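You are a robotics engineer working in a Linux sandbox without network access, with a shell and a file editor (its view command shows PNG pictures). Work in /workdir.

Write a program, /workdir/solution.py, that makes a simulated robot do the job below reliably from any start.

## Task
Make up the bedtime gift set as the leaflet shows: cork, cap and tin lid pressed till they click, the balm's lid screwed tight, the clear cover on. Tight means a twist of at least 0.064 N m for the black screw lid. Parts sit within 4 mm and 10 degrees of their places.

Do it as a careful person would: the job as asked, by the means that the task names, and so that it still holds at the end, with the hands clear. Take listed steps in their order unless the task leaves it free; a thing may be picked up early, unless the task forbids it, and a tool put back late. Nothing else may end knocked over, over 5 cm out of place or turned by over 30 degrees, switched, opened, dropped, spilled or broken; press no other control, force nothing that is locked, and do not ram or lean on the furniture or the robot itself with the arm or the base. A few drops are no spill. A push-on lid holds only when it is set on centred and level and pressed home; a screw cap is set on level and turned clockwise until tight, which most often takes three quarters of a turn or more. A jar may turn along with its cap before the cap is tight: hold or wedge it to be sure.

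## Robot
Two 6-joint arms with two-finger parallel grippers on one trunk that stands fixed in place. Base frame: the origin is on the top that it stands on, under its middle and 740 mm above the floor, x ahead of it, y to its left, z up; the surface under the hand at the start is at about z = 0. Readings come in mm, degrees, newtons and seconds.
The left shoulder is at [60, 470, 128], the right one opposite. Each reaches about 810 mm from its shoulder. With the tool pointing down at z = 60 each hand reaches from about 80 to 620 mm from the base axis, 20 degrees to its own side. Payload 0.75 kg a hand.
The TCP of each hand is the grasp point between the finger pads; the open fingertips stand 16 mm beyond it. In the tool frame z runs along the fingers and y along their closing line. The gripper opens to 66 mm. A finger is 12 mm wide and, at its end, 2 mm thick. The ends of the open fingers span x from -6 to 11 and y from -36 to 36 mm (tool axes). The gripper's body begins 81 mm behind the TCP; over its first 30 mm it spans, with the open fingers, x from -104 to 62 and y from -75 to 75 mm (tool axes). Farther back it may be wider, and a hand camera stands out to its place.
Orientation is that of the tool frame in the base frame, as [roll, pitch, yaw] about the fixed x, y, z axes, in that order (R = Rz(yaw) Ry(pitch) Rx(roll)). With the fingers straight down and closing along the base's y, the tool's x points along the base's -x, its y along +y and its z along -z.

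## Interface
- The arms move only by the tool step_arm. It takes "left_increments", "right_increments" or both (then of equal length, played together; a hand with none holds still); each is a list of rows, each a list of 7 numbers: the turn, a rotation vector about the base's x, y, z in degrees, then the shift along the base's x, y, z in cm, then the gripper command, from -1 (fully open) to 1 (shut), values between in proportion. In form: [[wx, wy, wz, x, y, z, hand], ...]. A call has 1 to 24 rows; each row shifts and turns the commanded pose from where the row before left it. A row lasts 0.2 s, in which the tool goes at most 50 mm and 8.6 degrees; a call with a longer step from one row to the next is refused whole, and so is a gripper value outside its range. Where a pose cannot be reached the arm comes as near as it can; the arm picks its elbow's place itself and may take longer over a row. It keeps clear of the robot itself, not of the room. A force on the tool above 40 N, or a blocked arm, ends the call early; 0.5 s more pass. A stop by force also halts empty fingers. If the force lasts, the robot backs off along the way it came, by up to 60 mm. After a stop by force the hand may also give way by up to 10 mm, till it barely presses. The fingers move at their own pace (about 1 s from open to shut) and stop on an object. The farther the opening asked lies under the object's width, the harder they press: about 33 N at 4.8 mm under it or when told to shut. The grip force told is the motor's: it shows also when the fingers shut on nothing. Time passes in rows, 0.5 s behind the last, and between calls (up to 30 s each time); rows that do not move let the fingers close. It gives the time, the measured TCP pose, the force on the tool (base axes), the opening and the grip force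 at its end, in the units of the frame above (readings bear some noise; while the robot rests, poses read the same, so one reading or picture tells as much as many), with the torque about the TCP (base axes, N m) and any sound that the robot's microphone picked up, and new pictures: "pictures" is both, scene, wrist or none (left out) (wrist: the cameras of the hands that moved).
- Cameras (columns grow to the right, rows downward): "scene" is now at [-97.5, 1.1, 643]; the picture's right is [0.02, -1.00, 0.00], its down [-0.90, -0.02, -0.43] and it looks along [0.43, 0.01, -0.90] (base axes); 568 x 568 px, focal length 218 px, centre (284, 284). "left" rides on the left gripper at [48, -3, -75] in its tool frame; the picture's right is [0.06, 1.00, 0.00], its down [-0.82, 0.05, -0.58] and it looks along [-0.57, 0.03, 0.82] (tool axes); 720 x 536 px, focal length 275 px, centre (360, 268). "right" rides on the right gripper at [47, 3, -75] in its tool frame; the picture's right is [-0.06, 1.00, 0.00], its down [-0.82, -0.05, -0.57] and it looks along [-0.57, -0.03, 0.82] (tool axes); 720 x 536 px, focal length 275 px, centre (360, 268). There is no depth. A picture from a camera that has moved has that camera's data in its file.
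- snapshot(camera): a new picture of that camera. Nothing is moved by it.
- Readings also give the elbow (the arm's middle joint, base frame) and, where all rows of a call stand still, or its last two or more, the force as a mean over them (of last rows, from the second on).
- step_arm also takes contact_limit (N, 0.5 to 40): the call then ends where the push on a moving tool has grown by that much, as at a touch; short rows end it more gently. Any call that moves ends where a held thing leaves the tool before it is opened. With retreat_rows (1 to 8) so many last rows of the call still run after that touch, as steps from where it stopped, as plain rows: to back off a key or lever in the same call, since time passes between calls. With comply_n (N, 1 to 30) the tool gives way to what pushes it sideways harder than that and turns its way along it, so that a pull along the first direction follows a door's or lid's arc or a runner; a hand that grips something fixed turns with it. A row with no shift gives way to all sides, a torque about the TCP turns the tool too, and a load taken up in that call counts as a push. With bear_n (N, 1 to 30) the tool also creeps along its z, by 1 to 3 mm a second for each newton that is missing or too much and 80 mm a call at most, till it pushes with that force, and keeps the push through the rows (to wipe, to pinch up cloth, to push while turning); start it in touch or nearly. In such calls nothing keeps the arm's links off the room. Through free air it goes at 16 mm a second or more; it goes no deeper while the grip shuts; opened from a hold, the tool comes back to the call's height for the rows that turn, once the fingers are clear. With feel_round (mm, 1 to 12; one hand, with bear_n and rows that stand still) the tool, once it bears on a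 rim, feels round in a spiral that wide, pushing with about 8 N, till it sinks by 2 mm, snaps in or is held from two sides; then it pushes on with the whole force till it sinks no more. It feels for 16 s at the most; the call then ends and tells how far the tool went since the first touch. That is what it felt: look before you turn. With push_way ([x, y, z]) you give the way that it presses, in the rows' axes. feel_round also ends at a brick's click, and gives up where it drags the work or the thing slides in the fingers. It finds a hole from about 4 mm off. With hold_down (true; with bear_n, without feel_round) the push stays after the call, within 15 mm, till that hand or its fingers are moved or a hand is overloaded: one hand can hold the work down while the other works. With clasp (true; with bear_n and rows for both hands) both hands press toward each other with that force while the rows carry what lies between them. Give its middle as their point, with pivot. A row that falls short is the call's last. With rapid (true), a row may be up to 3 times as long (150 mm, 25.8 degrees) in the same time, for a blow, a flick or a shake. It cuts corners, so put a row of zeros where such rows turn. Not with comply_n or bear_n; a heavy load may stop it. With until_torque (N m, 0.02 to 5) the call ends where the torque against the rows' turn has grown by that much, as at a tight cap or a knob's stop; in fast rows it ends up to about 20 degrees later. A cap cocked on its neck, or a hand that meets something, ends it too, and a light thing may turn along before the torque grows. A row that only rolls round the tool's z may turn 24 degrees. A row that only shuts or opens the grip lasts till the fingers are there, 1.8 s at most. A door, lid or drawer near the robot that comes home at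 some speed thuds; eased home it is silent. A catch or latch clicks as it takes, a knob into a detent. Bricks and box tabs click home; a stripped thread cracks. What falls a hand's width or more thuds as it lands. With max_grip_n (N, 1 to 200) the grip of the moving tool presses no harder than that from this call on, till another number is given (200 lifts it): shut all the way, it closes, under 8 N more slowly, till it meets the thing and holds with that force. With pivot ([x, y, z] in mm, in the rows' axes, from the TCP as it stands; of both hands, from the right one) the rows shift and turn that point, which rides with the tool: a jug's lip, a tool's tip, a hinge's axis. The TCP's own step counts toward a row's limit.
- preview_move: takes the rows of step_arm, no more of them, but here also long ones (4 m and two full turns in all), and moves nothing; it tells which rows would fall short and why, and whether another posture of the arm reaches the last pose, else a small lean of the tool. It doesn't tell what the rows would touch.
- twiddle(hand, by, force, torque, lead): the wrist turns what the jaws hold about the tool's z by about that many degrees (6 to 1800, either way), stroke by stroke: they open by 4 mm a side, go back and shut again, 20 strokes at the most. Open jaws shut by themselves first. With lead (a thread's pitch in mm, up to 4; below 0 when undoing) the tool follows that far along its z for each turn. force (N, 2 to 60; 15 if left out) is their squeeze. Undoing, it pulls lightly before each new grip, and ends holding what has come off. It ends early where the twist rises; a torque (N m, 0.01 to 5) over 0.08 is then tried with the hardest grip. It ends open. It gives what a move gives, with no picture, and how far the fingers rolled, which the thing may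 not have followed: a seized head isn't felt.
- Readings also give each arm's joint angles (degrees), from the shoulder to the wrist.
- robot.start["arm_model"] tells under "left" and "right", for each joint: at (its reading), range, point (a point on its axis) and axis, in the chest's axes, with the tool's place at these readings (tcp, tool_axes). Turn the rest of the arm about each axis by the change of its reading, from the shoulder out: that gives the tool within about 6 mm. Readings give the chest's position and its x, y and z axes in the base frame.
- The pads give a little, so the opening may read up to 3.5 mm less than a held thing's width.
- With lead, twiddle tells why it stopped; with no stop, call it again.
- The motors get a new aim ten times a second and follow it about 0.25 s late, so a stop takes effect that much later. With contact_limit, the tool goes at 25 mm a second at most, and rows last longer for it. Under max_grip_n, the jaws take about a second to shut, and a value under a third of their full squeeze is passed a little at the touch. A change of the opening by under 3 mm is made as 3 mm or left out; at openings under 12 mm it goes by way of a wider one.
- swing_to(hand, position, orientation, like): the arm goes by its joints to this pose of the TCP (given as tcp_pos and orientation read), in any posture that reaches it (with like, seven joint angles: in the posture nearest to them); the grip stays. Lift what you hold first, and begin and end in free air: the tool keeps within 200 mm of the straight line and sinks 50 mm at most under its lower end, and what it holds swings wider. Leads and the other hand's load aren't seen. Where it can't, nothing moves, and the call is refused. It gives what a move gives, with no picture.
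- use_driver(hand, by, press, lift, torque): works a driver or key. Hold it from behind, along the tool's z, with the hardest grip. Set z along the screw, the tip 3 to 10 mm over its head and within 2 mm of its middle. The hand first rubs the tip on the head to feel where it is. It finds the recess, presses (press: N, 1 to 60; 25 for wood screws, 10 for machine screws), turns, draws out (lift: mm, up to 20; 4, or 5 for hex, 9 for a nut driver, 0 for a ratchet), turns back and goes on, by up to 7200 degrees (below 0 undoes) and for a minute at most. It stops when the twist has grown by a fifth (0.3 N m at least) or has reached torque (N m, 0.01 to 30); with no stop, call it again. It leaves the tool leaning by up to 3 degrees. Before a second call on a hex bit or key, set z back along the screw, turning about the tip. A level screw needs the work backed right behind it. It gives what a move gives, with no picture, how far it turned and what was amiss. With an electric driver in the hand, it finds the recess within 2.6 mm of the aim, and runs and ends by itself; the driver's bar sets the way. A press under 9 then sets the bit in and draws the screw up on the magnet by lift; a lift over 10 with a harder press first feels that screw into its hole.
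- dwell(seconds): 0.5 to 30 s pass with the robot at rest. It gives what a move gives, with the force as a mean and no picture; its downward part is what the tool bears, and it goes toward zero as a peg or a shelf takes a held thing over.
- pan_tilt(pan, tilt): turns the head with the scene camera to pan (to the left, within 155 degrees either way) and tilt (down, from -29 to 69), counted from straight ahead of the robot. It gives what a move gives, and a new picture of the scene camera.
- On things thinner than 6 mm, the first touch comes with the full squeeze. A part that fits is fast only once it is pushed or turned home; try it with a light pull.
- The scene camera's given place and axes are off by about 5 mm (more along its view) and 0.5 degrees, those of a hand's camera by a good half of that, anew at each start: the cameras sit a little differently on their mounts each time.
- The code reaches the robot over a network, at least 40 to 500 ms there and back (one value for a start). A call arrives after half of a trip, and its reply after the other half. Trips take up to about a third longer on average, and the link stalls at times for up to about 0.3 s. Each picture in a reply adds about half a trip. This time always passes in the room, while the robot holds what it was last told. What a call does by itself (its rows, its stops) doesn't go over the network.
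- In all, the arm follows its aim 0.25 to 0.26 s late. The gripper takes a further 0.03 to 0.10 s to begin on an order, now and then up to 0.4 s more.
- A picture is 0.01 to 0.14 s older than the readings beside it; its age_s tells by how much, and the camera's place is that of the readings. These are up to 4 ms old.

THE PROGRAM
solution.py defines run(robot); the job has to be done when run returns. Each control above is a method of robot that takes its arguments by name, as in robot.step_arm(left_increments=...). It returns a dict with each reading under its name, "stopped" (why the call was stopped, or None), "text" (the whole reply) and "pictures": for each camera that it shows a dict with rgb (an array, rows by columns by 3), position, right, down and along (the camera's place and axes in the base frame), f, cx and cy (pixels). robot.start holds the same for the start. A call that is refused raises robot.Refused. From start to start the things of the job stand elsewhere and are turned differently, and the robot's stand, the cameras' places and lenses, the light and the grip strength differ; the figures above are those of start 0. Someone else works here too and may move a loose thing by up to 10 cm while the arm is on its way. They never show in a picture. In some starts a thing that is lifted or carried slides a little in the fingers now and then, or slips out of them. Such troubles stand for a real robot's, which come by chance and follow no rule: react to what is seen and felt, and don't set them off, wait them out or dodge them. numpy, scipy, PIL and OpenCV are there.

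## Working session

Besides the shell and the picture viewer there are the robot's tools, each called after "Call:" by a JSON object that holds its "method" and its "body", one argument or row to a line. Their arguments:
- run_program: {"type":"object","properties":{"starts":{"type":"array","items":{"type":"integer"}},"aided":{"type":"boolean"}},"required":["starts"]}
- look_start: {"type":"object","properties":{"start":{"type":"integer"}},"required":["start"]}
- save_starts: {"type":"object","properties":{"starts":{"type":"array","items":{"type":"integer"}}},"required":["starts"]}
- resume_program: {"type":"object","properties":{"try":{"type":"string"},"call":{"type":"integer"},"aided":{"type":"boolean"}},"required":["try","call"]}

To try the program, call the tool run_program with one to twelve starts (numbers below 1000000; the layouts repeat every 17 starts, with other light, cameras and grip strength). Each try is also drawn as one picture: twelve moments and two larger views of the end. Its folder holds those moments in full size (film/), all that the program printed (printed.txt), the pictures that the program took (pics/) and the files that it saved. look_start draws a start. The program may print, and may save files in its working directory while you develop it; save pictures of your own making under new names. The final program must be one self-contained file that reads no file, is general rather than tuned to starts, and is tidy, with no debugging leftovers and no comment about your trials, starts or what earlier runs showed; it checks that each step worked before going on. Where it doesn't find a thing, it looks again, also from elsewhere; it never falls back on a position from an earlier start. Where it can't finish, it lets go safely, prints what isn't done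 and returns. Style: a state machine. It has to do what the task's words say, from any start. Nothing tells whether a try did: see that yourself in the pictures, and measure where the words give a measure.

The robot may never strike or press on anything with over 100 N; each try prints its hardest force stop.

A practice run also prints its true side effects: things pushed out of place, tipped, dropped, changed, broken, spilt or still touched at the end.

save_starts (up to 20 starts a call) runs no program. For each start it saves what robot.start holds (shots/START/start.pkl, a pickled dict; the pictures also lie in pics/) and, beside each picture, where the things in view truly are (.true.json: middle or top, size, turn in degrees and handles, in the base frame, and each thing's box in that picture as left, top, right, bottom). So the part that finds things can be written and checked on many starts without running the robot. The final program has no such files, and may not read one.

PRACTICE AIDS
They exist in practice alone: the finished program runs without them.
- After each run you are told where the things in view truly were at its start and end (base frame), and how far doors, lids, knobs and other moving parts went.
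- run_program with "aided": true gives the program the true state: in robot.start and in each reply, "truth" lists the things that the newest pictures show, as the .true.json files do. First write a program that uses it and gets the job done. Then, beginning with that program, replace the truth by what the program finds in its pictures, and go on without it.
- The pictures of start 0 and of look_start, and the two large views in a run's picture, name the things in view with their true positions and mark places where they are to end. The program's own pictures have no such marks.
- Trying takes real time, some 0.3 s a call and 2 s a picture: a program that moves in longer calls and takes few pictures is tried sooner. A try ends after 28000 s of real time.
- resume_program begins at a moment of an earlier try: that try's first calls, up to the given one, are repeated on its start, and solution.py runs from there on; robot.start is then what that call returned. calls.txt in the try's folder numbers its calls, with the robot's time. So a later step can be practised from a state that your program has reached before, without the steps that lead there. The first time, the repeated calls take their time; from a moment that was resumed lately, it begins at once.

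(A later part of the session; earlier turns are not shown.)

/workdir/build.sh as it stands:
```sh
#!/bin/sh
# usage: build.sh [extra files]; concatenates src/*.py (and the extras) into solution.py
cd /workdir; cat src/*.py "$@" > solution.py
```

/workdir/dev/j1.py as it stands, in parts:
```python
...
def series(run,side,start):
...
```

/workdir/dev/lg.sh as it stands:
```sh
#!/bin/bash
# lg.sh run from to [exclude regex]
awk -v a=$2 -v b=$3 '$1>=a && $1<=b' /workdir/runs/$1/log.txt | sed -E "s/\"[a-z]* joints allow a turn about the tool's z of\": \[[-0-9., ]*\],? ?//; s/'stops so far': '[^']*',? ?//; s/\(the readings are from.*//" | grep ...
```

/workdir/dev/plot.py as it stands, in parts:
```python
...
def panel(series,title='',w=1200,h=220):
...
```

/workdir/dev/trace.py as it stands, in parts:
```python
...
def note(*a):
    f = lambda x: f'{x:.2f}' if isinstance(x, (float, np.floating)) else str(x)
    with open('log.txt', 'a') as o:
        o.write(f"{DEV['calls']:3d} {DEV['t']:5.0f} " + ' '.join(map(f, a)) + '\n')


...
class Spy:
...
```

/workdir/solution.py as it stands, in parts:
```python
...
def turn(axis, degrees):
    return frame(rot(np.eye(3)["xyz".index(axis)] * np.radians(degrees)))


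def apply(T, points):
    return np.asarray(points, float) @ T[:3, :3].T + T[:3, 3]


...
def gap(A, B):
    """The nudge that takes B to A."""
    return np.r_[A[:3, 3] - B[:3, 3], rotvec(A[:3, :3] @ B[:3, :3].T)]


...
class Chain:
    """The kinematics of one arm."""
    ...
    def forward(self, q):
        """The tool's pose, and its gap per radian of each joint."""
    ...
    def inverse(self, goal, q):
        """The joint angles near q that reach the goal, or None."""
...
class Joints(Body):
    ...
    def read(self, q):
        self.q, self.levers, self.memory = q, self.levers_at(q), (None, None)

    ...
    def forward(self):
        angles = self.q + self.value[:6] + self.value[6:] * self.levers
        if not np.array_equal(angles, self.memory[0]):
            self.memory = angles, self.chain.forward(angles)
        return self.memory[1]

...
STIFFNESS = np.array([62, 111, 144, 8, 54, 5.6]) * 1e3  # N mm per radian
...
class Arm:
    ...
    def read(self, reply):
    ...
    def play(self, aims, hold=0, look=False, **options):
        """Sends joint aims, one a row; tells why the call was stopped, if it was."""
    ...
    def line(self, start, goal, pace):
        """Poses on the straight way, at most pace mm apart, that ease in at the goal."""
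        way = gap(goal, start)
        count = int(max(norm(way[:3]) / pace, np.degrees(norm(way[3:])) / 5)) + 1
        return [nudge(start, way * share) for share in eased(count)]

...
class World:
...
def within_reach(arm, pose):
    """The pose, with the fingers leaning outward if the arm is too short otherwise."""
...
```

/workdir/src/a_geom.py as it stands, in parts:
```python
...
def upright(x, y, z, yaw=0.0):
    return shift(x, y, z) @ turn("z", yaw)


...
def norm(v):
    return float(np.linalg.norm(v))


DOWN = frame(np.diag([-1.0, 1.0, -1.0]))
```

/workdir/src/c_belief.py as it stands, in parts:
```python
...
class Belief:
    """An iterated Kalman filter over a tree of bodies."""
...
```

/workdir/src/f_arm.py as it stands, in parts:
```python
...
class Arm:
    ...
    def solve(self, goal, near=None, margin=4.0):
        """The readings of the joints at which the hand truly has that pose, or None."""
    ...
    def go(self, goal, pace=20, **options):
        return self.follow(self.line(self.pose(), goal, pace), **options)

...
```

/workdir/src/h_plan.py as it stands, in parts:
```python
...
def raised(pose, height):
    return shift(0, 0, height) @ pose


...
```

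```bash
cd /workdir
cat > dev/j3.py <<'E'
from j1 import *
rows={}
for st in (0,1,13):
    S=series(f'009_start{st}','right',pickle.load(open(f'/workdir/shots/{st}/start.pkl','rb')))
    ok=False
    for s in S:
        if ok and not s['stopped'] and len(s['aims'])>4 and s['f'][2]<9 and not any('out of reach' in k for k in s['r']):
            last=np.degrees(s['aims'][-1]-s['aims'][-4]); e=np.degrees(s['aims'][-1]-s['q']); dq=np.degrees(s['q']-s['q0'])
            for j in range(6):
                if abs(last[j])>.25 and dq[j]*np.sign(last[j])>.5: rows.setdefault(j,[]).append((st,np.sign(last[j]),round(s['lev'][j],2),round(e[j],2)))
        ok|=bool(s['stopped'])
for j in range(6):
    for w in (1,-1): print(j,w,' '.join(f'{st}:{l}>{e}' for st,ww,l,e in rows.get(j,[]) if ww==w))
E
cd dev && python3 j3.py
```

```text
0 1 13:0.0>0.77
0 -1 0:0.0>-1.0 0:0.0>-0.62 0:0.0>-1.18 0:0.0>-0.91 1:0.0>-0.74 1:0.0>-0.33 1:0.0>-0.92 13:0.0>1.07 13:0.0>0.29 13:0.0>-3.47
1 1 0:-0.23>1.84 0:-0.16>3.23 1:-0.18>2.79 1:-0.55>0.36 13:-0.19>2.08 13:-0.56>-0.38 13:-0.53>0.27 13:-0.53>0.55
1 -1 0:-0.46>-1.98 0:-0.24>-0.44 0:-0.24>-0.35 0:-0.5>-1.63 0:-0.16>1.32 1:-0.52>-1.74 1:-0.19>0.85 1:-0.19>1.08 1:-0.54>-1.92 1:-0.12>2.34 13:-0.19>0.12 13:-0.54>-3.08 13:-0.52>-1.97 13:-0.13>0.69
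2 1 0:-0.26>1.1 0:-0.22>0.42 0:-0.3>1.17 0:-0.27>0.95 0:-0.23>0.59 1:-0.3>1.35 1:-0.25>0.8 1:-0.32>1.57 13:-0.3>1.37 13:-0.27>1.97 13:-0.33>2.95 13:-0.32>1.32 13:-0.31>1.51 13:-0.3>0.46 13:-0.31>1.77
2 -1 0:-0.27>0.19 0:-0.25>0.19 0:-0.3>0.54 0:-0.3>-0.49 1:-0.28>-0.3 1:-0.29>-0.18 1:-0.29>0.28 1:-0.32>0.16 1:-0.31>0.11 13:-0.3>-0.92 13:-0.3>0.25 13:-0.29>1.1 13:-0.33>1.49 13:-0.31>0.14
3 1 1:0.02>0.84
3 -1 1:-0.0>-0.18 13:-0.01>-0.32
4 1 0:0.01>-0.34 0:0.0>-0.82 0:0.0>-0.27 0:0.0>0.44 1:0.01>0.25 1:-0.03>-1.38 1:-0.02>-0.22 1:-0.01>0.06 13:-0.0>-0.23 13:-0.03>-2.98 13:-0.03>-1.73 13:-0.02>-0.44
4 -1 0:0.0>-1.16 0:0.0>-1.03 0:0.0>-0.77 0:0.0>-1.9 0:0.0>-2.42 1:-0.02>-2.03 13:-0.03>-4.24 13:-0.03>-3.01 13:-0.02>-0.11 13:-0.02>-4.2
5 1 0:0.0>-1.01 13:-0.0>0.25 13:0.0>0.28
5 -1 0:0.0>-0.7 0:0.0>-0.91 1:0.0>-3.09 13:-0.0>3.33 13:-0.0>1.46
```

```bash
cd /workdir && cat > dev/j4.py <<'E'
from off import *
class Rb:
    def __init__(s,st): s.start=st
for i in range(17):
    st=pickle.load(open(f'/workdir/shots/{i}/start.pkl','rb'))
    th={t['name']:t for c in ('scene','right','left') for t in json.load(open(f'/workdir/shots/{i}/pics/000_{c}.true.json'))['things']}
    a=Arm(Rb(st),'right',Belief()); c=th['cork stopper']['centre']; d=np.array(c[:2])-a.chain.shoulder[:2]
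    yaw=np.degrees(np.arctan2(d[1],d[0]))
    q=a.solve(upright(c[0],c[1],36,yaw)@DOWN,margin=-90)
    f=th['pink foam insert']['centre']
    print(i,c[:2],'r',round(norm(d)),np.degrees(q)[[1,2,4]].round(0),'cap r',round(norm(np.array(th['white spray cap']['centre'][:2])-a.chain.shoulder[:2])),'foam r',round(norm(np.array(f[:2])-(60,470))), a.chain.shoulder.round(0))
print(np.degrees(a.chain.limits).round(0).tolist())
E
cd dev && python3 j4.py; grep -h -m2 -A3 preview ../runs/008_start0/printed.txt | cut -c1-600 | head
```

```text
0 [212.0, -425.0] r 158 [-25. 154.  51.] cap r 233 foam r 200 [  60. -470.  128.]
1 [235.0, -447.0] r 177 [-21. 151.  50.] cap r 211 foam r 219 [  60. -470.  128.]
2 [244.0, -445.0] r 186 [-19. 150.  49.] cap r 222 foam r 292 [  60. -470.  128.]
3 [229.0, -442.0] r 171 [-22. 152.  50.] cap r 217 foam r 266 [  60. -470.  128.]
4 [231.0, -439.0] r 174 [-22. 152.  50.] cap r 233 foam r 258 [  60. -470.  128.]
5 [239.0, -451.0] r 180 [-20. 151.  50.] cap r 224 foam r 238 [  60. -470.  128.]
6 [246.0, -468.0] r 186 [-19. 150.  49.] cap r 213 foam r 235 [  60. -470.  128.]
7 [218.0, -458.0] r 158 [-25. 154.  51.] cap r 204 foam r 256 [  60. -470.  128.]
8 [249.0, -471.0] r 189 [-18. 149.  49.] cap r 221 foam r 245 [  60. -470.  128.]
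9 [229.0, -436.0] r 172 [-22. 152.  50.] cap r 221 foam r 284 [  60. -470.  128.]
10 [229.0, -428.0] r 174 [-22. 152.  50.] cap r 235 foam r 210 [  60. -470.  128.]
11 [227.0, -428.0] r 172 [-22. 152.  50.] cap r 230 foam r 258 [  60. -470.  128.]
12 [221.0, -432.0] r 166 [-24. 153.  50.] cap r 229 foam r 234 [  60. -470.  128.]
13 [239.0, -454.0] r 180 [-20. 151.  50.] cap r 224 foam r 222 [  60. -470.  128.]
14 [218.0, -450.0] r 159 [-25. 154.  51.] cap r 218 foam r 248 [  60. -470.  128.]
15 [228.0, -470.0] r 168 [-23. 153.  50.] cap r 206 foam r 290 [  60. -470.  128.]
16 [233.0, -462.0] r 173 [-22. 152.  50.] cap r 218 foam r 268 [  60. -470.  128.]
[[-175.0, 175.0], [-104.0, 70.0], [2.0, 178.0], [-175.0, 175.0], [-105.0, 126.0], [-175.0, 175.0]]
```

```bash
cd /workdir && cat > dev/exp2.py <<'E'


def euler(T):
    return Rotation.from_matrix(T[:3, :3]).as_euler('xyz', degrees=True).tolist()


def run(robot):
    robot = Spy(robot); w = World(robot); R = w.arms['right']; L = w.arms['left']
    out = dict(start={k: v for k, v in robot.start.items() if k != 'pictures'}, prev=[], band=[])
    def swing(a, T):
        r = robot.swing_to(hand=a.side, position=T[:3, 3].tolist(), orientation=euler(T), like=a.reply[a.side + '_joint angles'])
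        a.read(r); a.command = T; a.aim = a.chain.inverse(T, a.q); note('swing', np.degrees(a.aim - a.q), r['time_s'])
        return r
    r = swing(R, R.reading); note(r['text'][:150].replace('\n', '|'))
    swing(R, upright(340, -470, 200) @ DOWN)
    if round(robot.start['right_tcp_pos'][0]) == 378:
        for z in (36,):
            for lean in (0, 14, 28, -14, -28):
                for yaw in (0, 45, 90, 135, 170):
                    T = upright(340, -470, z, yaw) @ turn('y', -lean) @ DOWN
                    s = gap(T, R.command)
                    rows = [[*np.degrees(s[3:]).tolist(), *(s[:3] / 10).tolist(), -1]] + [[0, 0, 0, -1, 0, 0, -1]] * 21
                    p = robot.preview_move(right_increments=rows)
                    out['prev'].append((z, lean, yaw, p['text']))
    for a, s in ((R, -1),):
        for x, y in ((300, -470), (420, -380), (330, -60), (330, 60)):
            goal = lambda z: within_reach(a, upright(x, y, z, np.degrees(np.arctan2(y + 470, x - 60))) @ DOWN)
            for z, pace in ((200, 30), (170, 10), (160, 4), (190, 8), (160, 8), (155, 2)):
                path = []; q = a.aim
                for T in a.line(a.command, goal(z), pace):
                    q = a.chain.inverse(T, q); path.append(q)
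                q0 = a.q; a.play(path, 1)
                out['band'].append((x, y, z, np.array(path), q0, a.q, a.joints.levers, a.reply['right_force']))
    swing(R, R.reading)
    pickle.dump(out, open('out.pkl', 'wb'))
E
./build.sh dev/trace.py dev/exp2.py && python3 -c "import ast;ast.parse(open('solution.py').read())"
```

```text
(no output)
```

Call:
{"method": "run_program", "body": {
  "starts": [0,1,2,3],
  "aided": true
}}

```text
start 0: the program ran to its end; ended at 56 s after 52 calls; force stops 2, the hardest at 40 N; side effects: none; picture: runs/010_start0/film.png
truly, at the start (base frame, mm): purple gift box base middle [304.0, -73.0, 17.0], turned -82.0 degrees; pink foam insert middle [242.0, 387.0, 22.0], turned -108.0 degrees; bath salts jar middle [410.0, -458.0, 44.0], turned -99.0 degrees; pillow mist bottle middle [424.0, -374.0, 57.0], turned -99.0 degrees; travel candle tin middle [432.0, -294.0, 36.0], turned -99.0 degrees; purple roll-on oil middle [276.0, -441.0, 47.0], turned -99.0 degrees; green roll-on oil middle [369.0, -274.0, 47.0], turned -99.0 degrees; square balm jar middle [350.0, -402.0, 35.0], turned -91.0 degrees; teal tea caddy middle [359.0, -336.0, 42.0], turned -105.0 degrees; clear gift cover middle [401.0, 334.0, 73.0], turned -108.0 degrees; cork stopper middle [212.0, -425.0, 22.0], turned 81.0 degrees; white spray cap middle [231.0, -312.0, 25.0], turned 81.0 degrees; copper tin lid middle [304.0, -268.0, 18.0], turned 81.0 degrees; black screw lid middle [283.0, -366.0, 19.0], turned 81.0 degrees; gift goods board middle [325.0, -358.0, 6.0], turned -99.0 degrees; gift set leaflet middle [604.0, -33.0, 133.0], turned -90.0 degrees
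truly, at the end (base frame, mm): purple gift box base middle [304.0, -73.0, 17.0], turned -82.0 degrees; pink foam insert middle [242.0, 387.0, 22.0], turned -108.0 degrees; bath salts jar middle [410.0, -458.0, 44.0], turned -99.0 degrees; pillow mist bottle middle [424.0, -374.0, 57.0], turned -99.0 degrees; travel candle tin middle [432.0, -294.0, 36.0], turned -99.0 degrees; purple roll-on oil middle [276.0, -441.0, 47.0], turned -99.0 degrees; green roll-on oil middle [369.0, -274.0, 47.0], turned -99.0 degrees; square balm jar middle [350.0, -402.0, 35.0], turned -91.0 degrees; teal tea caddy middle [359.0, -336.0, 42.0], turned -105.0 degrees; clear gift cover middle [401.0, 334.0, 73.0], turned -108.0 degrees; cork stopper middle [212.0, -425.0, 22.0], turned 81.0 degrees; white spray cap middle [231.0, -312.0, 25.0], turned 81.0 degrees; copper tin lid middle [304.0, -268.0, 18.0], turned 81.0 degrees; black screw lid middle [283.0, -366.0, 19.0], turned 81.0 degrees; gift set leaflet middle [604.0, -33.0, 133.0], turned -90.0 degrees; gift goods board middle [325.0, -358.0, 6.0], turned -99.0 degrees

start 1: the program crashed; ended at 45 s after 27 calls; force stops 0; side effects: none; picture: runs/010_start1/film.png
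truly, at the start (base frame, mm): purple gift box base middle [303.0, 38.0, 17.0], turned -108.0 degrees; pink foam insert middle [237.0, 341.0, 22.0], turned -96.0 degrees; bath salts jar middle [433.0, -424.0, 44.0], turned -83.0 degrees; pillow mist bottle middle [423.0, -339.0, 57.0], turned -83.0 degrees; travel candle tin middle [409.0, -260.0, 36.0], turned -83.0 degrees; purple roll-on oil middle [300.0, -445.0, 47.0], turned -83.0 degrees; green roll-on oil middle [343.0, -258.0, 47.0], turned -83.0 degrees; square balm jar middle [361.0, -387.0, 35.0], turned -75.0 degrees; teal tea caddy middle [351.0, -321.0, 42.0], turned -89.0 degrees; clear gift cover middle [405.0, 324.0, 73.0], turned -96.0 degrees; cork stopper middle [235.0, -447.0, 22.0], turned 97.0 degrees; white spray cap middle [221.0, -333.0, 25.0], turned 97.0 degrees; copper tin lid middle [279.0, -271.0, 18.0], turned 97.0 degrees; black screw lid middle [286.0, -371.0, 19.0], turned 97.0 degrees; gift set leaflet middle [593.0, -53.0, 133.0], turned -90.0 degrees; gift packaging board middle [325.0, 332.0, 6.0], turned -96.0 degrees
truly, at the end (base frame, mm): purple gift box base middle [303.0, 38.0, 17.0], turned -108.0 degrees; pink foam insert middle [237.0, 341.0, 22.0], turned -96.0 degrees; bath salts jar middle [433.0, -424.0, 44.0], turned -83.0 degrees; pillow mist bottle middle [423.0, -339.0, 57.0], turned -83.0 degrees; travel candle tin middle [409.0, -260.0, 36.0], turned -83.0 degrees; purple roll-on oil middle [300.0, -445.0, 47.0], turned -83.0 degrees; green roll-on oil middle [343.0, -258.0, 47.0], turned -83.0 degrees; square balm jar middle [361.0, -387.0, 35.0], turned -75.0 degrees; teal tea caddy middle [351.0, -321.0, 42.0], turned -89.0 degrees; clear gift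 cover middle [405.0, 324.0, 73.0], turned -96.0 degrees; cork stopper middle [235.0, -447.0, 22.0], turned 97.0 degrees; white spray cap middle [221.0, -333.0, 25.0], turned 97.0 degrees; copper tin lid middle [279.0, -271.0, 18.0], turned 97.0 degrees; black screw lid middle [286.0, -371.0, 19.0], turned 97.0 degrees; gift set leaflet middle [593.0, -53.0, 133.0], turned -90.0 degrees; gift packaging board middle [325.0, 332.0, 6.0], turned -96.0 degrees
Traceback (most recent call last):
  File "solution.py", line 1153, in run
    swing(R, R.reading)
    ~~~~~^^^^^^^^^^^^^^
  File "solution.py", line 1130, in swing
    r = robot.swing_to(hand=a.side, position=T[:3, 3].tolist(), orientation=euler(T), like=a.reply[a.side + '_joint angles'])
  File "solution.py", line 1070, in g
    r = f(*a, **k); DEV['calls'] += 1; s.see(r)
Refused: it found no way there; nothing moved

start 2: the program ran to its end; ended at 46 s after 27 calls; force stops 2, the hardest at 40 N; side effects: none; picture: runs/010_start2/film.png
truly, at the start (base frame, mm): purple gift box base middle [291.0, -63.0, 17.0], turned -96.0 degrees; pink foam insert middle [235.0, 236.0, 22.0], turned -90.0 degrees; bath salts jar middle [443.0, -425.0, 44.0], turned -84.0 degrees; pillow mist bottle middle [435.0, -341.0, 57.0], turned -84.0 degrees; travel candle tin middle [422.0, -262.0, 36.0], turned -84.0 degrees; purple roll-on oil middle [309.0, -444.0, 47.0], turned -84.0 degrees; green roll-on oil middle [356.0, -258.0, 47.0], turned -84.0 degrees; square balm jar middle [371.0, -387.0, 35.0], turned -76.0 degrees; teal tea caddy middle [362.0, -321.0, 42.0], turned -90.0 degrees; clear gift cover middle [403.0, 236.0, 73.0], turned -90.0 degrees; cork stopper middle [244.0, -445.0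, 22.0], turned 96.0 degrees; white spray cap middle [233.0, -331.0, 25.0], turned 96.0 degrees; copper tin lid middle [292.0, -269.0, 18.0], turned 96.0 degrees; black screw lid middle [297.0, -369.0, 19.0], turned 96.0 degrees; gift goods board middle [335.0, -351.0, 6.0], turned -84.0 degrees; gift packaging board middle [323.0, 236.0, 6.0], turned -90.0 degrees
truly, at the end (base frame, mm): purple gift box base middle [291.0, -63.0, 17.0], turned -96.0 degrees; pink foam insert middle [235.0, 236.0, 22.0], turned -90.0 degrees; bath salts jar middle [443.0, -425.0, 44.0], turned -84.0 degrees; pillow mist bottle middle [435.0, -341.0, 57.0], turned -84.0 degrees; travel candle tin middle [422.0, -262.0, 36.0], turned -84.0 degrees; purple roll-on oil middle [309.0, -444.0, 47.0], turned -84.0 degrees; green roll-on oil middle [356.0, -258.0, 47.0], turned -84.0 degrees; square balm jar middle [371.0, -387.0, 35.0], turned -76.0 degrees; teal tea caddy middle [362.0, -321.0, 42.0], turned -90.0 degrees; clear gift cover middle [403.0, 236.0, 73.0], turned -90.0 degrees; cork stopper middle [244.0, -445.0, 22.0], turned 96.0 degrees; white spray cap middle [233.0, -331.0, 25.0], turned 96.0 degrees; copper tin lid middle [292.0, -269.0, 18.0], turned 96.0 degrees; black screw lid middle [297.0, -369.0, 19.0], turned 96.0 degrees; gift set leaflet middle [604.0, -16.0, 133.0], turned -90.0 degrees; gift packaging board middle [323.0, 236.0, 6.0], turned -90.0 degrees

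start 3: the program ran to its end; ended at 41 s after 27 calls; force stops 1, the hardest at 40 N; side effects: none; picture: runs/010_start3/film.png
truly, at the start (base frame, mm): purple gift box base middle [294.0, -63.0, 17.0], turned -69.0 degrees; pink foam insert middle [201.0, 244.0, 22.0], turned -87.0 degrees; bath salts jar middle [429.0, -433.0, 44.0], turned -87.0 degrees; pillow mist bottle middle [425.0, -348.0, 57.0], turned -87.0 degrees; travel candle tin middle [417.0, -269.0, 36.0], turned -87.0 degrees; purple roll-on oil middle [294.0, -444.0, 47.0], turned -87.0 degrees; green roll-on oil middle [351.0, -262.0, 47.0], turned -87.0 degrees; square balm jar middle [359.0, -391.0, 35.0], turned -79.0 degrees; teal tea caddy middle [354.0, -325.0, 42.0], turned -93.0 degrees; clear gift cover middle [369.0, 254.0, 73.0], turned -87.0 degrees; cork stopper middle [229.0, -442.0, 22.0], turned 93.0 degrees; white spray cap middle [224.0, -327.0, 25.0], turned 93.0 degrees; copper tin lid middle [286.0, -270.0, 18.0], turned 93.0 degrees; black screw lid middle [286.0, -370.0, 19.0], turned 93.0 degrees; gift goods board middle [325.0, -353.0, 6.0], turned -87.0 degrees; gift packaging board middle [289.0, 249.0, 6.0], turned -87.0 degrees
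truly, at the end (base frame, mm): purple gift box base middle [294.0, -63.0, 17.0], turned -69.0 degrees; pink foam insert middle [201.0, 244.0, 22.0], turned -87.0 degrees; bath salts jar middle [429.0, -433.0, 44.0], turned -87.0 degrees; pillow mist bottle middle [425.0, -348.0, 57.0], turned -87.0 degrees; travel candle tin middle [417.0, -269.0, 36.0], turned -87.0 degrees; purple roll-on oil middle [294.0, -444.0, 47.0], turned -87.0 degrees; green roll-on oil middle [351.0, -262.0, 47.0], turned -87.0 degrees; square balm jar middle [359.0, -391.0, 35.0], turned -79.0 degrees; teal tea caddy middle [354.0, -325.0, 42.0], turned -93.0 degrees; clear gift cover middle [369.0, 254.0, 73.0], turned -87.0 degrees; cork stopper middle [229.0, -442.0, 22.0], turned 93.0 degrees; white spray cap middle [224.0, -327.0, 25.0], turned 93.0 degrees; copper tin lid middle [286.0, -270.0, 18.0], turned 93.0 degrees; black screw lid middle [286.0, -370.0, 19.0], turned 93.0 degrees; gift set leaflet middle [598.0, -40.0, 133.0], turned -90.0 degrees; gift goods board middle [325.0, -353.0, 6.0], turned -87.0 degrees
```

```bash
cd /workdir && for s in 0 1 2 3; do W=200 dev/lg.sh 010_start$s 0 99; done; cat > dev/j5.py <<'E'
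from off import *
import re
o=pickle.load(open('/workdir/runs/010_start0/out.pkl','rb'))
print(o['prev'][7][3][:700])
for z,lean,yaw,t in o['prev']:
    m=re.search(r'row (\d+): ([^;]*)',t)
    print(lean,yaw,m and (290-10*int(m.group(1)),m.group(2)[-14:]),end=' | ')
print()
for s in (0,2,3):
    o=pickle.load(open(f'/workdir/runs/010_start{s}/out.pkl','rb'))
    for x,y,z,path,q0,q,lev,f in o['band']:
        print(s,x,y,z,'dq',np.degrees(q-q0)[[1,2,4]].round(1),'e',np.degrees(path[-1]-q).round(2),lev[1:3].round(2))
    break
E
cd dev && python3 j5.py | sed -E 's/ +/ /g'
```

```text
 1 1 swing [-0.02 -0.1 0.02 0.05 -0.06 -0.01] 1.00
 1 1 time_s: 1.0|left_tcp_pos: [289.6, 5.1, 216.4]|left_orientation: [179.2, -0.5, 179.8]|left_force: [4.3, -9.4, 6.4]|left_wrist_torque: [0.29, 0.09, 0.01
 2 2 swing [-0.37 -1.38 0.2 0.1 -0.22 -0.18] 2.50
 40 36 !! step_arm {'stopped': 'stopped in row 13 (right hand): the force on the tool passed its limit at 40 N 
 43 41 !! step_arm {'stopped': 'stopped in row 4 (right hand): the force on the tool passed its limit at 40 N 
 52 56 swing [0.2 -0.12 0.13 0.01 -0.1 0.61] 55.50
 1 1 swing [-0.03 0.01 -0.21 -0.08 0.14 -0.05] 0.90
 1 1 time_s: 0.9|left_tcp_pos: [344.4, 83.1, 216.9]|left_orientation: [179.2, -0.5, 179.9]|left_force: [2.4, -1.1, 0.9]|left_wrist_torque: [-0.08, 0.07, 0.
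 2 3 swing [-0.25 -1.56 0.27 0.1 -0.51 -0.06] 2.70
 1 1 swing [-0. -0.02 -0.07 0.02 -0.05 -0.] 0.90
 1 1 time_s: 0.9|left_tcp_pos: [289.8, 16.0, 217.1]|left_orientation: [179.3, -0.3, 179.9]|left_force: [-1.9, 4.2, -2.1]|left_wrist_torque: [0.03, -0.05, 0
 2 3 swing [-0.44 -1.74 0.31 -0.01 -0.47 -0.34] 2.60
 15 28 !! step_arm {'stopped': 'stopped in row 14 (right hand): the force on the tool passed its limit at 40 N 
 18 33 !! step_arm {'stopped': 'stopped in row 5 (right hand): the force on the tool passed its limit at 40 N 
 27 46 swing [0.21 -0.07 -0.01 -0. 0.09 0.21] 46.10
 1 1 swing [0.07 0.06 -0.1 -0.07 0.17 -0.05] 0.80
 1 1 time_s: 0.8|left_tcp_pos: [289.0, -8.4, 215.6]|left_orientation: [179.4, -0.5, 179.9]|left_force: [-0.1, -1.6, -0.1]|left_wrist_torque: [0.14, 0.01, 0
 2 2 swing [-0.45 -1.73 0.4 0.18 -0.47 -0.57] 2.20
 18 29 !! step_arm {'stopped': 'stopped in row 4 (right hand): the force on the tool passed its limit at 40 N 
 27 41 swing [0.33 0.13 -0.19 0.1 0.07 0.33] 41.30
right hand would fall short: row 13, 14, 15, 16, 17, 18, 19, 20, 21, 22 (row 13: the arm would meet the robot's body; short by 12.0 mm and 0.0 degrees; no clear posture reaches the last pose from here)
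0 0 (130, "e robot's body") | 0 45 (160, "e robot's body") | 0 90 (160, "e robot's body") | 0 135 (160, "e robot's body") | 0 170 (140, "e robot's body") | 14 0 (140, "e robot's body") | 14 45 (170, "e robot's body") | 14 90 (160, "e robot's body") | 14 135 (150, "e robot's body") | 14 170 (120, "e robot's body") | 28 0 (200, "e robot's body") | 28 45 (180, "e robot's body") | 28 90 (160, "e robot's body") | 28 135 (140, "e robot's body") | 28 170 (120, "e robot's body") | -14 0 (120, "e robot's body") | -14 45 (150, "e robot's body") | -14 90 (160, "e robot's body") | -14 135 (170, "e robot's body") | -14 170 (180, "e robot's body") | -28 0 (120, "e robot's body") | -28 45 (140, "e robot's body") | -28 90 (160, "e robot's body") | -28 135 (190, "e robot's body") | -28 170 (250, "e robot's body") | 
0 300 -470 200 dq [-7.7 6.6 0.8] e [ 0.01 -1.38 0.27 0.1 0.01 0. ] [-0.24 -0.3 ]
0 300 -470 170 dq [-0. 5.2 -5.6] e [-0.08 -0.48 0.12 0.1 -0.34 -0. ] [-0.24 -0.29]
0 300 -470 160 dq [ 0.1 1.5 -2.1] e [-0.04 -0.14 0.18 0.1 -0.23 0.04] [-0.24 -0.29]
0 300 -470 190 dq [-0. -4. 5.5] e [-0.15 -1.19 -0.79 0.1 0.27 -0.07] [-0.24 -0.29]
0 300 -470 160 dq [ 0. 3.9 -5.4] e [-0.13 -0.11 0.22 0.1 -0.32 -0.05] [-0.24 -0.29]
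0 300 -470 155 dq [ 0.2 0.6 -0.9] e [-0.08 -0.11 0.36 0.1 -0.46 -0.11] [-0.24 -0.29]
0 420 -380 200 dq [ 23.1 -31.3 8.8] e [ 0.23 -0.07 -1.03 -0.2 0.3 -0.18] [-0.37 -0.3 ]
0 420 -380 170 dq [ 0.8 3.7 -5.1] e [ 0.01 -0.15 0.07 -0.1 -0.22 -0.11] [-0.37 -0.29]
0 420 -380 160 dq [ 0.4 1.5 -1.8] e [-0.06 -0.13 0.01 -0.1 -0.28 -0.17] [-0.37 -0.29]
0 420 -380 190 dq [ 0.1 -3.7 5.1] e [-0.05 -1.12 -0.9 -0.1 0.23 -0.07] [-0.37 -0.29]
0 420 -380 160 dq [ 0.1 3.4 -5. ] e [-0.04 -0.25 0.34 -0.1 -0.39 -0.06] [-0.37 -0.29]
0 420 -380 155 dq [ 0.2 0.8 -0.8] e [-0.05 -0.23 0.29 -0.1 -0.46 0.04] [-0.37 -0.29]
0 330 -60 200 dq [ 19.7 -34.5 16.7] e [ 6.74 4.19 -9.18 1.85 2.73 1.33] [-0.47 -0.3 ]
0 330 -60 170 dq [ 0.5 -0.7 -1.3] e [ 6.39 3.18 -1.98 2.23 -2.03 1.76] [-0.48 -0.3 ]
0 330 -60 160 dq [ 0.1 -0.1 0. ] e [ 6.39 3.14 0. 2.23 -3.97 1.76] [-0.48 -0.3 ]
0 330 -60 190 dq [ 1.3 -3.9 3.3] e [ 6.12 2.04 -2.21 2.57 -1.45 2.05] [-0.48 -0.3 ]
0 330 -60 160 dq [-0.1 2.8 -4. ] e [ 4.07 1.93 1.06 1.51 -3.35 1.49] [-0.48 -0.3 ]
0 330 -60 155 dq [-0. 0.5 -0.8] e [ 4.06 2.01 1.45 1.4 -3.52 1.56] [-0.48 -0.3 ]
0 330 60 200 dq [-0. 0.1 -0. ] e [ 10.44 15.95 -29.55 1.4 -4.46 1.56] [-0.48 -0.3 ]
0 330 60 170 dq [-0. 0.1 -0. ] e [ 10.45 19.4 -30.81 1.4 -2.65 1.57] [-0.48 -0.3 ]
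0 330 60 160 dq [ 0.1 0.1 0.3] e [ 10.45 21.92 -34.24 1.42 -0.25 1.49] [-0.48 -0.3 ]
0 330 60 190 dq [-0.1 0. 0.3] e [ 10.42 18.25 -32.39 1.52 -2.63 1.46] [-0.48 -0.3 ]
0 330 60 160 dq [ 0. -0.1 -0.1] e [ 10.42 22.03 -34.2 1.52 -0.49 1.46] [-0.48 -0.3 ]
0 330 60 155 dq [ 0. 0.3 -0.5] e [ 10.43 21.37 -32.34 1.51 -1.5 1.46] [-0.48 -0.3 ]
```

```bash
cd /workdir
grep -n "def \|strateg\|# " runs/008_start0/solution.py | tail -22 | cut -c1-150; cat > dev/j6.py <<'E'
from j1 import *
st=pickle.load(open('/workdir/shots/0/start.pkl','rb')); ch=Chain(st,'right')
S=series('009_start0','right',st); last=None
for s in S:
    T,J=ch.forward(s['q']); r=s['r']; F=np.array(r['right_force']); M=np.array(r['right_wrist_torque'])*1e3
    wc=apply(T,ch.wrist); Jw=J.copy(); Jw[:3]+=np.cross(J[3:].T,wc-T[:3,3]).T
    e=np.degrees(s['aims'][-1]-s['q']); t1=-np.degrees(Jw.T@np.r_[F,M]/STIFFNESS); t2=-np.degrees(J.T@np.r_[F,M]/STIFFNESS)
    if 36<=s['n']<=43 or 57<=s['n']<=62 or 76<=s['n']<=83: print(s['n'],'e',e,'e-tw',e-t1,'e-t',e-t2)
E
cd dev && python3 j6.py | sed -E 's/ +/ /g'
```

```text
17:def frame(R=None, p=(0, 0, 0)):
25:def inv(T):
29:def shift(x, y, z):
33:def turn(axis, degrees):
37:def apply(T, points):
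41:def nudge(T, d):
46:def gap(A, B):
51:def yaw_of(T):
55:def tilt_of(T):
59:def upright(x, y, z, yaw=0.0):
63:def wrap(degrees, period=360.0):
67:def norm(v):
76:    def __init__(self, start, side):
85:    def forward(self, q):
95:    def inverse(self, goal, q):
106:    def __init__(s,robot,side):
111:    def read(s,r):
115:    def go(s,goal,speed=30,hold=1,g=None,**kw):
142:    def reach(s,goal,tol=0.6,**kw):
146:def run(robot):
150:    def play(qs,hold=1):
160:    def dither(c,j1=0):
36 e [-0.09 -1.81 -0.92 -0.04 0.4 -0.14] e-tw [-0.24 0.36 -1.13 -0.08 0.77 0.6 ] e-t [-0.39 -2.07 -3.01 -0.2 -4.23 0.6 ]
37 e [ 0.13 -1.89 -0.73 0.04 0.05 0.15] e-tw [-0.33 -0.01 -0.45 -0.32 0.18 0.1 ] e-t [-0.4 -1.13 -1.31 -1.79 -2.13 0.11]
38 e [ 0.14 -1.77 -1.19 0.04 0.91 0.38] e-tw [ 0.1 0.2 -1.49 -0.34 1.26 0.21] e-t [-0.07 -2.21 -3.35 -0.34 -3.7 0.21]
39 e [ 0.06 -1.51 -1.54 -0.15 0.97 0.13] e-tw [ 0.35 0.05 -0.88 0.23 0.61 -0.03] e-t [ 0.35 0.15 -0.79 0.64 0.82 -0.03]
40 e [-0.02 -1.3 -1.54 -0.24 0.7 -0.13] e-tw [-0.11 -0.11 -0.7 0.37 0.32 0.21] e-t [-0.05 0.67 -0.1 -0.26 1.92 0.21]
41 e [-0.07 -1.1 -1.77 -0.05 0.79 -0. ] e-tw [ 0.19 0.16 -1.15 0.45 1.02 0.27] e-t [ 0.2 0.23 -1.1 1.02 1.17 0.27]
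42 e [-0.12 -0.9 -2.05 0.16 1. 0.12] e-tw [-0.21 0.29 -1.21 0.2 0.95 0.21] e-t [-0.16 0.96 -0.69 -0.39 2.34 0.21]
43 e [-0.15 0.82 -1.21 -0.42 0.76 0.12] e-tw [-0.13 0.23 -1.64 0.41 1.06 0.73] e-t [-0.17 -0.22 -1.99 0.85 0.13 0.73]
57 e [-0.07 0.5 -0.81 -0.8 0.59 -0.04] e-tw [ 0.42 0.36 -1.26 -0.3 0.95 0.29] e-t [ 0.36 -0.33 -1.79 1.55 -0.45 0.29]
58 e [-0.01 0.53 -0.99 -0.62 0.25 0.3 ] e-tw [ 0.62 0.08 -1.18 -0.73 0.62 0.57] e-t [ 0.6 0.01 -1.23 1.38 0.49 0.57]
59 e [ 0.05 0.56 -1.16 -0.36 0.23 0.23] e-tw [ 0.47 0.19 -1.08 0.21 0.64 -0.04] e-t [ 0.49 0.48 -0.86 1.42 1.23 -0.04]
60 e [ 0.09 0.61 -1.25 -0.21 0.11 0.07] e-tw [ 0.04 0.2 -0.78 -0.78 0.18 -0.39] e-t [ 0.13 1.21 0.01 -1.32 2.27 -0.39]
61 e [ 0.13 0.69 -1.39 -0.38 0.31 -0.1 ] e-tw [ 0.03 0.46 -1.17 -1.07 0.69 -0.31] e-t [ 0.07 0.89 -0.84 -1.54 1.56 -0.31]
62 e [ 0.01 0.68 -0.88 -0.49 0.48 0.18] e-tw [ 0.53 -0.06 -1.41 -0.46 0.81 0.1 ] e-t [ 0.49 -0.43 -1.69 1.35 0.06 0.1 ]
76 e [-0.44 0.84 -0.5 0.87 -0.38 -0.84] e-tw [-0.26 0.22 -0.84 0.66 -0.02 -0.87] e-t [-0.28 0.11 -0.93 1.44 -0.26 -0.87]
77 e [-0.2 0.62 -0.91 0.63 -0.55 -0.58] e-tw [-0.48 -0.36 -0.34 0.46 -0.51 -0.54] e-t [-0.36 0.99 0.7 -0.77 2.26 -0.53]
78 e [-0.19 0.52 -0.94 0.7 -0.06 -0.57] e-tw [-0.5 0.13 -0.89 1.06 0.31 -0.85] e-t [-0.47 0.36 -0.71 -0. 0.79 -0.84]
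79 e [-0.18 0.49 -0.9 0.77 0.3 -0.56] e-tw [-0.1 -0.1 -0.48 0.82 -0.05 -0.92] e-t [-0.02 0.87 0.26 0.75 1.94 -0.91]
80 e [-0.26 0.43 -0.94 0.87 0.57 -0.64] e-tw [-0.49 0.59 -1.12 0.64 0.55 -0.95] e-t [-0.51 0.26 -1.37 -0.11 -0.12 -0.95]
81 e [-0.31 0.41 -0.93 0.74 0.21 -0.71] e-tw [-0.11 0.26 -0.61 0.28 -0.17 -0.64] e-t [-0.07 0.83 -0.17 0.71 1.01 -0.64]
82 e [-0.34 0.38 -0.93 0.83 -0.1 -0.74] e-tw [-0.14 0.36 -0.99 0.38 0.25 -0.98] e-t [-0.16 0.23 -1.09 0.98 -0.01 -0.98]
83 e [-0.53 0.78 -0.62 0.8 -0. -0.6 ] e-tw [-0.28 0.04 -1.06 0.31 0.34 -0.62] e-t [-0.3 -0.13 -1.19 1.39 -0. -0.62]
```

```bash
cd /workdir && sed -n 146,200p runs/008_start0/solution.py | cut -c1-190
```

```text
def run(robot):
    L=Arm(robot,'left'); R=Arm(robot,'right')
    y=robot.start['right_tcp_pos'][1]; mode={-313:0,-195:1,-255:2,-369:3}[round(y)]
    log=[]; rng=np.random.default_rng(1); W=np.radians([.2,1.3,.65,.25,.3,.22]); e=np.eye(6); rad=np.radians
    def play(qs,hold=1):
        rows=[]
        for q in qs:
            R.qc=q; T=R.chain.forward(q)[0]; d=gap(T,R.cmd); R.cmd=T
            rows.append([*map(float,np.degrees(d[3:])),*map(float,d[:3]/10),-1])
        R.read(robot.step_arm(right_increments=rows+[[0,0,0,0,0,0,-1]]*hold))
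    L.go(shift(*L.T[:2,3],260)@DOWN); L.go(shift(300,400,260)@DOWN)
    if mode==0: open('prev.txt','w').write(str(robot.preview_move(right_increments=[[0,0,0,1,0,0,-1],[0,0,0,0,60,0,-1]])))
    goal=shift(310,0,150)@turn('z',75)@turn('y',-15)@DOWN
    R.go(shift(0,0,60)@goal); R.go(goal)
    def dither(c,j1=0):
        return [c+rad([.45,j1,1.1,.5,.7,.5])*a for a in (1,-.8,.6,-.4)]+[c]
    way=np.array([1,0,1,1,-1,1])
    for trial in range(10):
        R.go(shift(0,0,25)@goal); R.go(goal)
        tip=lambda: apply(R.T,[0,0,0])+[0,0,0]
        want=tip()+np.r_[rng.uniform(-2,2,2),0]
        c=R.qc-W*R.hist[-1][6]*np.array([1,0,1,1,1,1]); errs=[]
        if mode==2: play(dither(c))
        if mode==1: c=c+W*way; play([c-way*(2*W+rad(.4)),c-way*W,c])
        push=W.copy()
        for it in range(5):
            err=(want-tip())[:2]; errs.append(err)
            J=R.chain.forward(R.q)[1]
            d=np.zeros(6); d[[0,4]]=np.linalg.solve(J[:2][:,[0,4]],err)
            if mode==0:
                s=np.sign(d)*(np.abs(d)>rad(.02)); q0=R.q.copy(); b=c+d+s*push
                play([b,b,c+d]); mv=R.q-q0; c=c+mv*(np.abs(s)>0)
                push=np.clip(push+0.5*s*(d-mv),0,3*W)
            if mode==1: c=c+d*.8; play([c-way*(2*W+rad(.4)),c-way*W,c])
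            if mode==2: c=c+d*.8; play(dither(c))
            if mode==3:
                d=np.linalg.solve(J,np.r_[err,0,0,0,0]); c=R.qc+d; play([c])
        errs.append((want-tip())[:2])
        p0=tip(); J=R.chain.forward(R.q)[1]; c=R.qc.copy(); ds=[]
        for k in range(2):
            d=e[1]*rad(.45) if mode!=3 else np.linalg.solve(J,np.r_[0,0,-4,0,0,0])
            play([c+d*.5,c+d]); c=R.qc.copy(); m=tip()-p0
            ds.append(np.r_[m[:2]-(J[:2,1]/J[2,1]*m[2] if mode!=3 else 0),m[2]])
        log.append((np.array(errs),np.array(ds)))
    pickle.dump(log,open('log.pkl','wb'))
```

```bash
cd /workdir && cat > dev/exp3.py <<'E'


def euler(T):
    return Rotation.from_matrix(T[:3, :3]).as_euler('xyz', degrees=True).tolist()


def run(robot):
    robot = Spy(robot); w = World(robot); R = w.arms['right']; L = w.arms['left']
    kick = round(robot.start['right_tcp_pos'][0]) == 378
    def swing(a, T):
        r = robot.swing_to(hand=a.side, position=T[:3, 3].tolist(), orientation=euler(T), like=a.reply[a.side + '_joint angles'])
        a.read(r); a.command = T; a.aim = a.chain.inverse(T, a.q)
    swing(L, raised(L.reading, 30)); L.go(upright(330, 400, 260) @ DOWN, 40)
    swing(R, raised(R.reading, 10)); R.go(upright(320, -60, 150, 57) @ DOWN, 40); R.go(upright(325, -52, 90, 57) @ DOWN, 10)
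    out = []; e = np.eye(6)
    for j, size in ((4, .12), (0, .07), (3, .15), (2, .1)):
        for d in [size] * 9 + [-size] * 11:
            a = R.aim + e[j] * np.radians(d)
            R.play([a + e[5] * np.radians(3), a] if kick else [a], 1)
            out.append((j, a, R.q))
    pickle.dump(out, open('out.pkl', 'wb'))
E
./build.sh dev/trace.py dev/exp3.py
```

```text
(no output)
```

Call:
{"method": "run_program", "body": {
  "starts": [0,2],
  "aided": true
}}

```text
start 0: the program crashed; ended at 0 s after 1 calls; force stops 0; side effects: none; picture: runs/011_start0/film.png
truly, at the start (base frame, mm): purple gift box base middle [304.0, -73.0, 17.0], turned -82.0 degrees; pink foam insert middle [242.0, 387.0, 22.0], turned -108.0 degrees; bath salts jar middle [410.0, -458.0, 44.0], turned -99.0 degrees; pillow mist bottle middle [424.0, -374.0, 57.0], turned -99.0 degrees; travel candle tin middle [432.0, -294.0, 36.0], turned -99.0 degrees; purple roll-on oil middle [276.0, -441.0, 47.0], turned -99.0 degrees; green roll-on oil middle [369.0, -274.0, 47.0], turned -99.0 degrees; square balm jar middle [350.0, -402.0, 35.0], turned -91.0 degrees; teal tea caddy middle [359.0, -336.0, 42.0], turned -105.0 degrees; clear gift cover middle [401.0, 334.0, 73.0], turned -108.0 degrees; cork stopper middle [212.0, -425.0, 22.0], turned 81.0 degrees; white spray cap middle [231.0, -312.0, 25.0], turned 81.0 degrees; copper tin lid middle [304.0, -268.0, 18.0], turned 81.0 degrees; black screw lid middle [283.0, -366.0, 19.0], turned 81.0 degrees; gift goods board middle [325.0, -358.0, 6.0], turned -99.0 degrees; gift set leaflet middle [604.0, -33.0, 133.0], turned -90.0 degrees
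truly, at the end (base frame, mm): purple gift box base middle [304.0, -73.0, 17.0], turned -82.0 degrees; pink foam insert middle [242.0, 387.0, 22.0], turned -108.0 degrees; bath salts jar middle [410.0, -458.0, 44.0], turned -99.0 degrees; pillow mist bottle middle [424.0, -374.0, 57.0], turned -99.0 degrees; travel candle tin middle [432.0, -294.0, 36.0], turned -99.0 degrees; purple roll-on oil middle [276.0, -441.0, 47.0], turned -99.0 degrees; green roll-on oil middle [369.0, -274.0, 47.0], turned -99.0 degrees; square balm jar middle [350.0, -402.0, 35.0], turned -91.0 degrees; teal tea caddy middle [359.0, -336.0, 42.0], turned -105.0 degrees; clear gift cover middle [401.0, 334.0, 73.0], turned -108.0 degrees; cork stopper middle [212.0, -425.0, 22.0], turned 81.0 degrees; white spray cap middle [231.0, -312.0, 25.0], turned 81.0 degrees; copper tin lid middle [304.0, -268.0, 18.0], turned 81.0 degrees; black screw lid middle [283.0, -366.0, 19.0], turned 81.0 degrees; gift goods board middle [325.0, -358.0, 6.0], turned -99.0 degrees; gift set leaflet middle [604.0, -33.0, 133.0], turned -90.0 degrees
Traceback (most recent call last):
  File "solution.py", line 1132, in run
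    swing(L, raised(L.reading, 30)); L.go(upright(330, 400, 260) @ DOWN, 40)
    ~~~~~^^^^^^^^^^^^^^^^^^^^^^^^^^
  File "solution.py", line 1130, in swing
    r = robot.swing_to(hand=a.side, position=T[:3, 3].tolist(), orientation=euler(T), like=a.reply[a.side + '_joint angles'])
  File "solution.py", line 1070, in g
    r = f(*a, **k); DEV['calls'] += 1; s.see(r)
Refused: it found no way there; nothing moved

start 2: the program ran to its end; ended at 103 s after 85 calls; force stops 0; side effects: none; picture: runs/011_start2/film.png
truly, at the start (base frame, mm): purple gift box base middle [291.0, -63.0, 17.0], turned -96.0 degrees; pink foam insert middle [235.0, 236.0, 22.0], turned -90.0 degrees; bath salts jar middle [443.0, -425.0, 44.0], turned -84.0 degrees; pillow mist bottle middle [435.0, -341.0, 57.0], turned -84.0 degrees; travel candle tin middle [422.0, -262.0, 36.0], turned -84.0 degrees; purple roll-on oil middle [309.0, -444.0, 47.0], turned -84.0 degrees; green roll-on oil middle [356.0, -258.0, 47.0], turned -84.0 degrees; square balm jar middle [371.0, -387.0, 35.0], turned -76.0 degrees; teal tea caddy middle [362.0, -321.0, 42.0], turned -90.0 degrees; clear gift cover middle [403.0, 236.0, 73.0], turned -90.0 degrees; cork stopper middle [244.0, -445.0, 22.0], turned 96.0 degrees; white spray cap middle [233.0, -331.0, 25.0], turned 96.0 degrees; copper tin lid middle [292.0, -269.0, 18.0], turned 96.0 degrees; black screw lid middle [297.0, -369.0, 19.0], turned 96.0 degrees; gift goods board middle [335.0, -351.0, 6.0], turned -84.0 degrees; gift packaging board middle [323.0, 236.0, 6.0], turned -90.0 degrees
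truly, at the end (base frame, mm): purple gift box base middle [291.0, -63.0, 17.0], turned -96.0 degrees; pink foam insert middle [235.0, 236.0, 22.0], turned -90.0 degrees; bath salts jar middle [443.0, -425.0, 44.0], turned -84.0 degrees; pillow mist bottle middle [435.0, -341.0, 57.0], turned -84.0 degrees; travel candle tin middle [422.0, -262.0, 36.0], turned -84.0 degrees; purple roll-on oil middle [309.0, -444.0, 47.0], turned -84.0 degrees; green roll-on oil middle [356.0, -258.0, 47.0], turned -84.0 degrees; square balm jar middle [371.0, -387.0, 35.0], turned -76.0 degrees; teal tea caddy middle [362.0, -321.0, 42.0], turned -90.0 degrees; clear gift cover middle [403.0, 236.0, 73.0], turned -90.0 degrees; cork stopper middle [244.0, -445.0, 22.0], turned 96.0 degrees; white spray cap middle [233.0, -331.0, 25.0], turned 96.0 degrees; copper tin lid middle [292.0, -269.0, 18.0], turned 96.0 degrees; black screw lid middle [297.0, -369.0, 19.0], turned 96.0 degrees; gift set leaflet middle [604.0, -16.0, 133.0], turned -90.0 degrees; gift packaging board middle [323.0, 236.0, 6.0], turned -90.0 degrees
```

```bash
cd /workdir && cat > dev/j7.py <<'E'
import pickle,numpy as np,plot,cv2
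cols=[]
for s in (0,2):
    o=pickle.load(open(f'/workdir/runs/011_start{s}/out.pkl','rb')); A=np.degrees([x[1] for x in o]); Q=np.degrees([x[2] for x in o])
    cols.append(np.vstack([plot.panel([A[:,j]-A[0,j],Q[:,j]-A[0,j]],f'start {s} j{j} aim red, q green',750,170) for j in range(5)]))
cv2.imwrite('/workdir/tmp/a.png',np.hstack(cols))
E
cd dev && python3 j7.py
```

```text
Traceback (most recent call last):
  File "/workdir/dev/j7.py", line 4, in <module>
    o=pickle.load(open(f'/workdir/runs/011_start{s}/out.pkl','rb')); A=np.degrees([x[1] for x in o]); Q=np.degrees([x[2] for x in o])
                  ~~~~^^^^^^^^^^^^^^^^^^^^^^^^^^^^^^^^^^^^^^^^^^^^
FileNotFoundError: [Errno 2] No such file or directory: '/workdir/runs/011_start0/out.pkl'
```

```bash
cd /workdir && python3 - <<'E'
s=open('dev/exp3.py').read()
s=s.replace("swing(L, raised(L.reading, 30)); L.go(upright(330, 400, 260) @ DOWN, 40)","""L.go(upright(330, 400, 260) @ DOWN, 40)
    def attempt(a, T, tag):
        try:
            swing(a, T); note('swing ok', tag)
        except robot.Refused as x:
            note('swing refused', tag, x)
    attempt(L, L.reading, 'left park')""")
s=s.replace("swing(R, raised(R.reading, 10));","attempt(R, raised(R.reading, 10), 'right start');")
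s=s.replace("    pickle.dump(out","    attempt(R, R.reading, 'low null'); attempt(R, raised(R.reading, 40), 'low up')\n    pickle.dump(out")
open('dev/exp3.py','w').write(s)
E
./build.sh dev/trace.py dev/exp3.py && python3 -c "import ast;ast.parse(open('solution.py').read())"; ls runs
```

```text
002_start1
003_start0
004_start0
005_start0
006_start0
006_start2
007_start0
007_start1
007_start2
008_start0
008_start1
008_start2
008_start3
009_start0
009_start1
009_start13
009_start2
010_start0
010_start1
010_start2
010_start3
011_start0
011_start2
```

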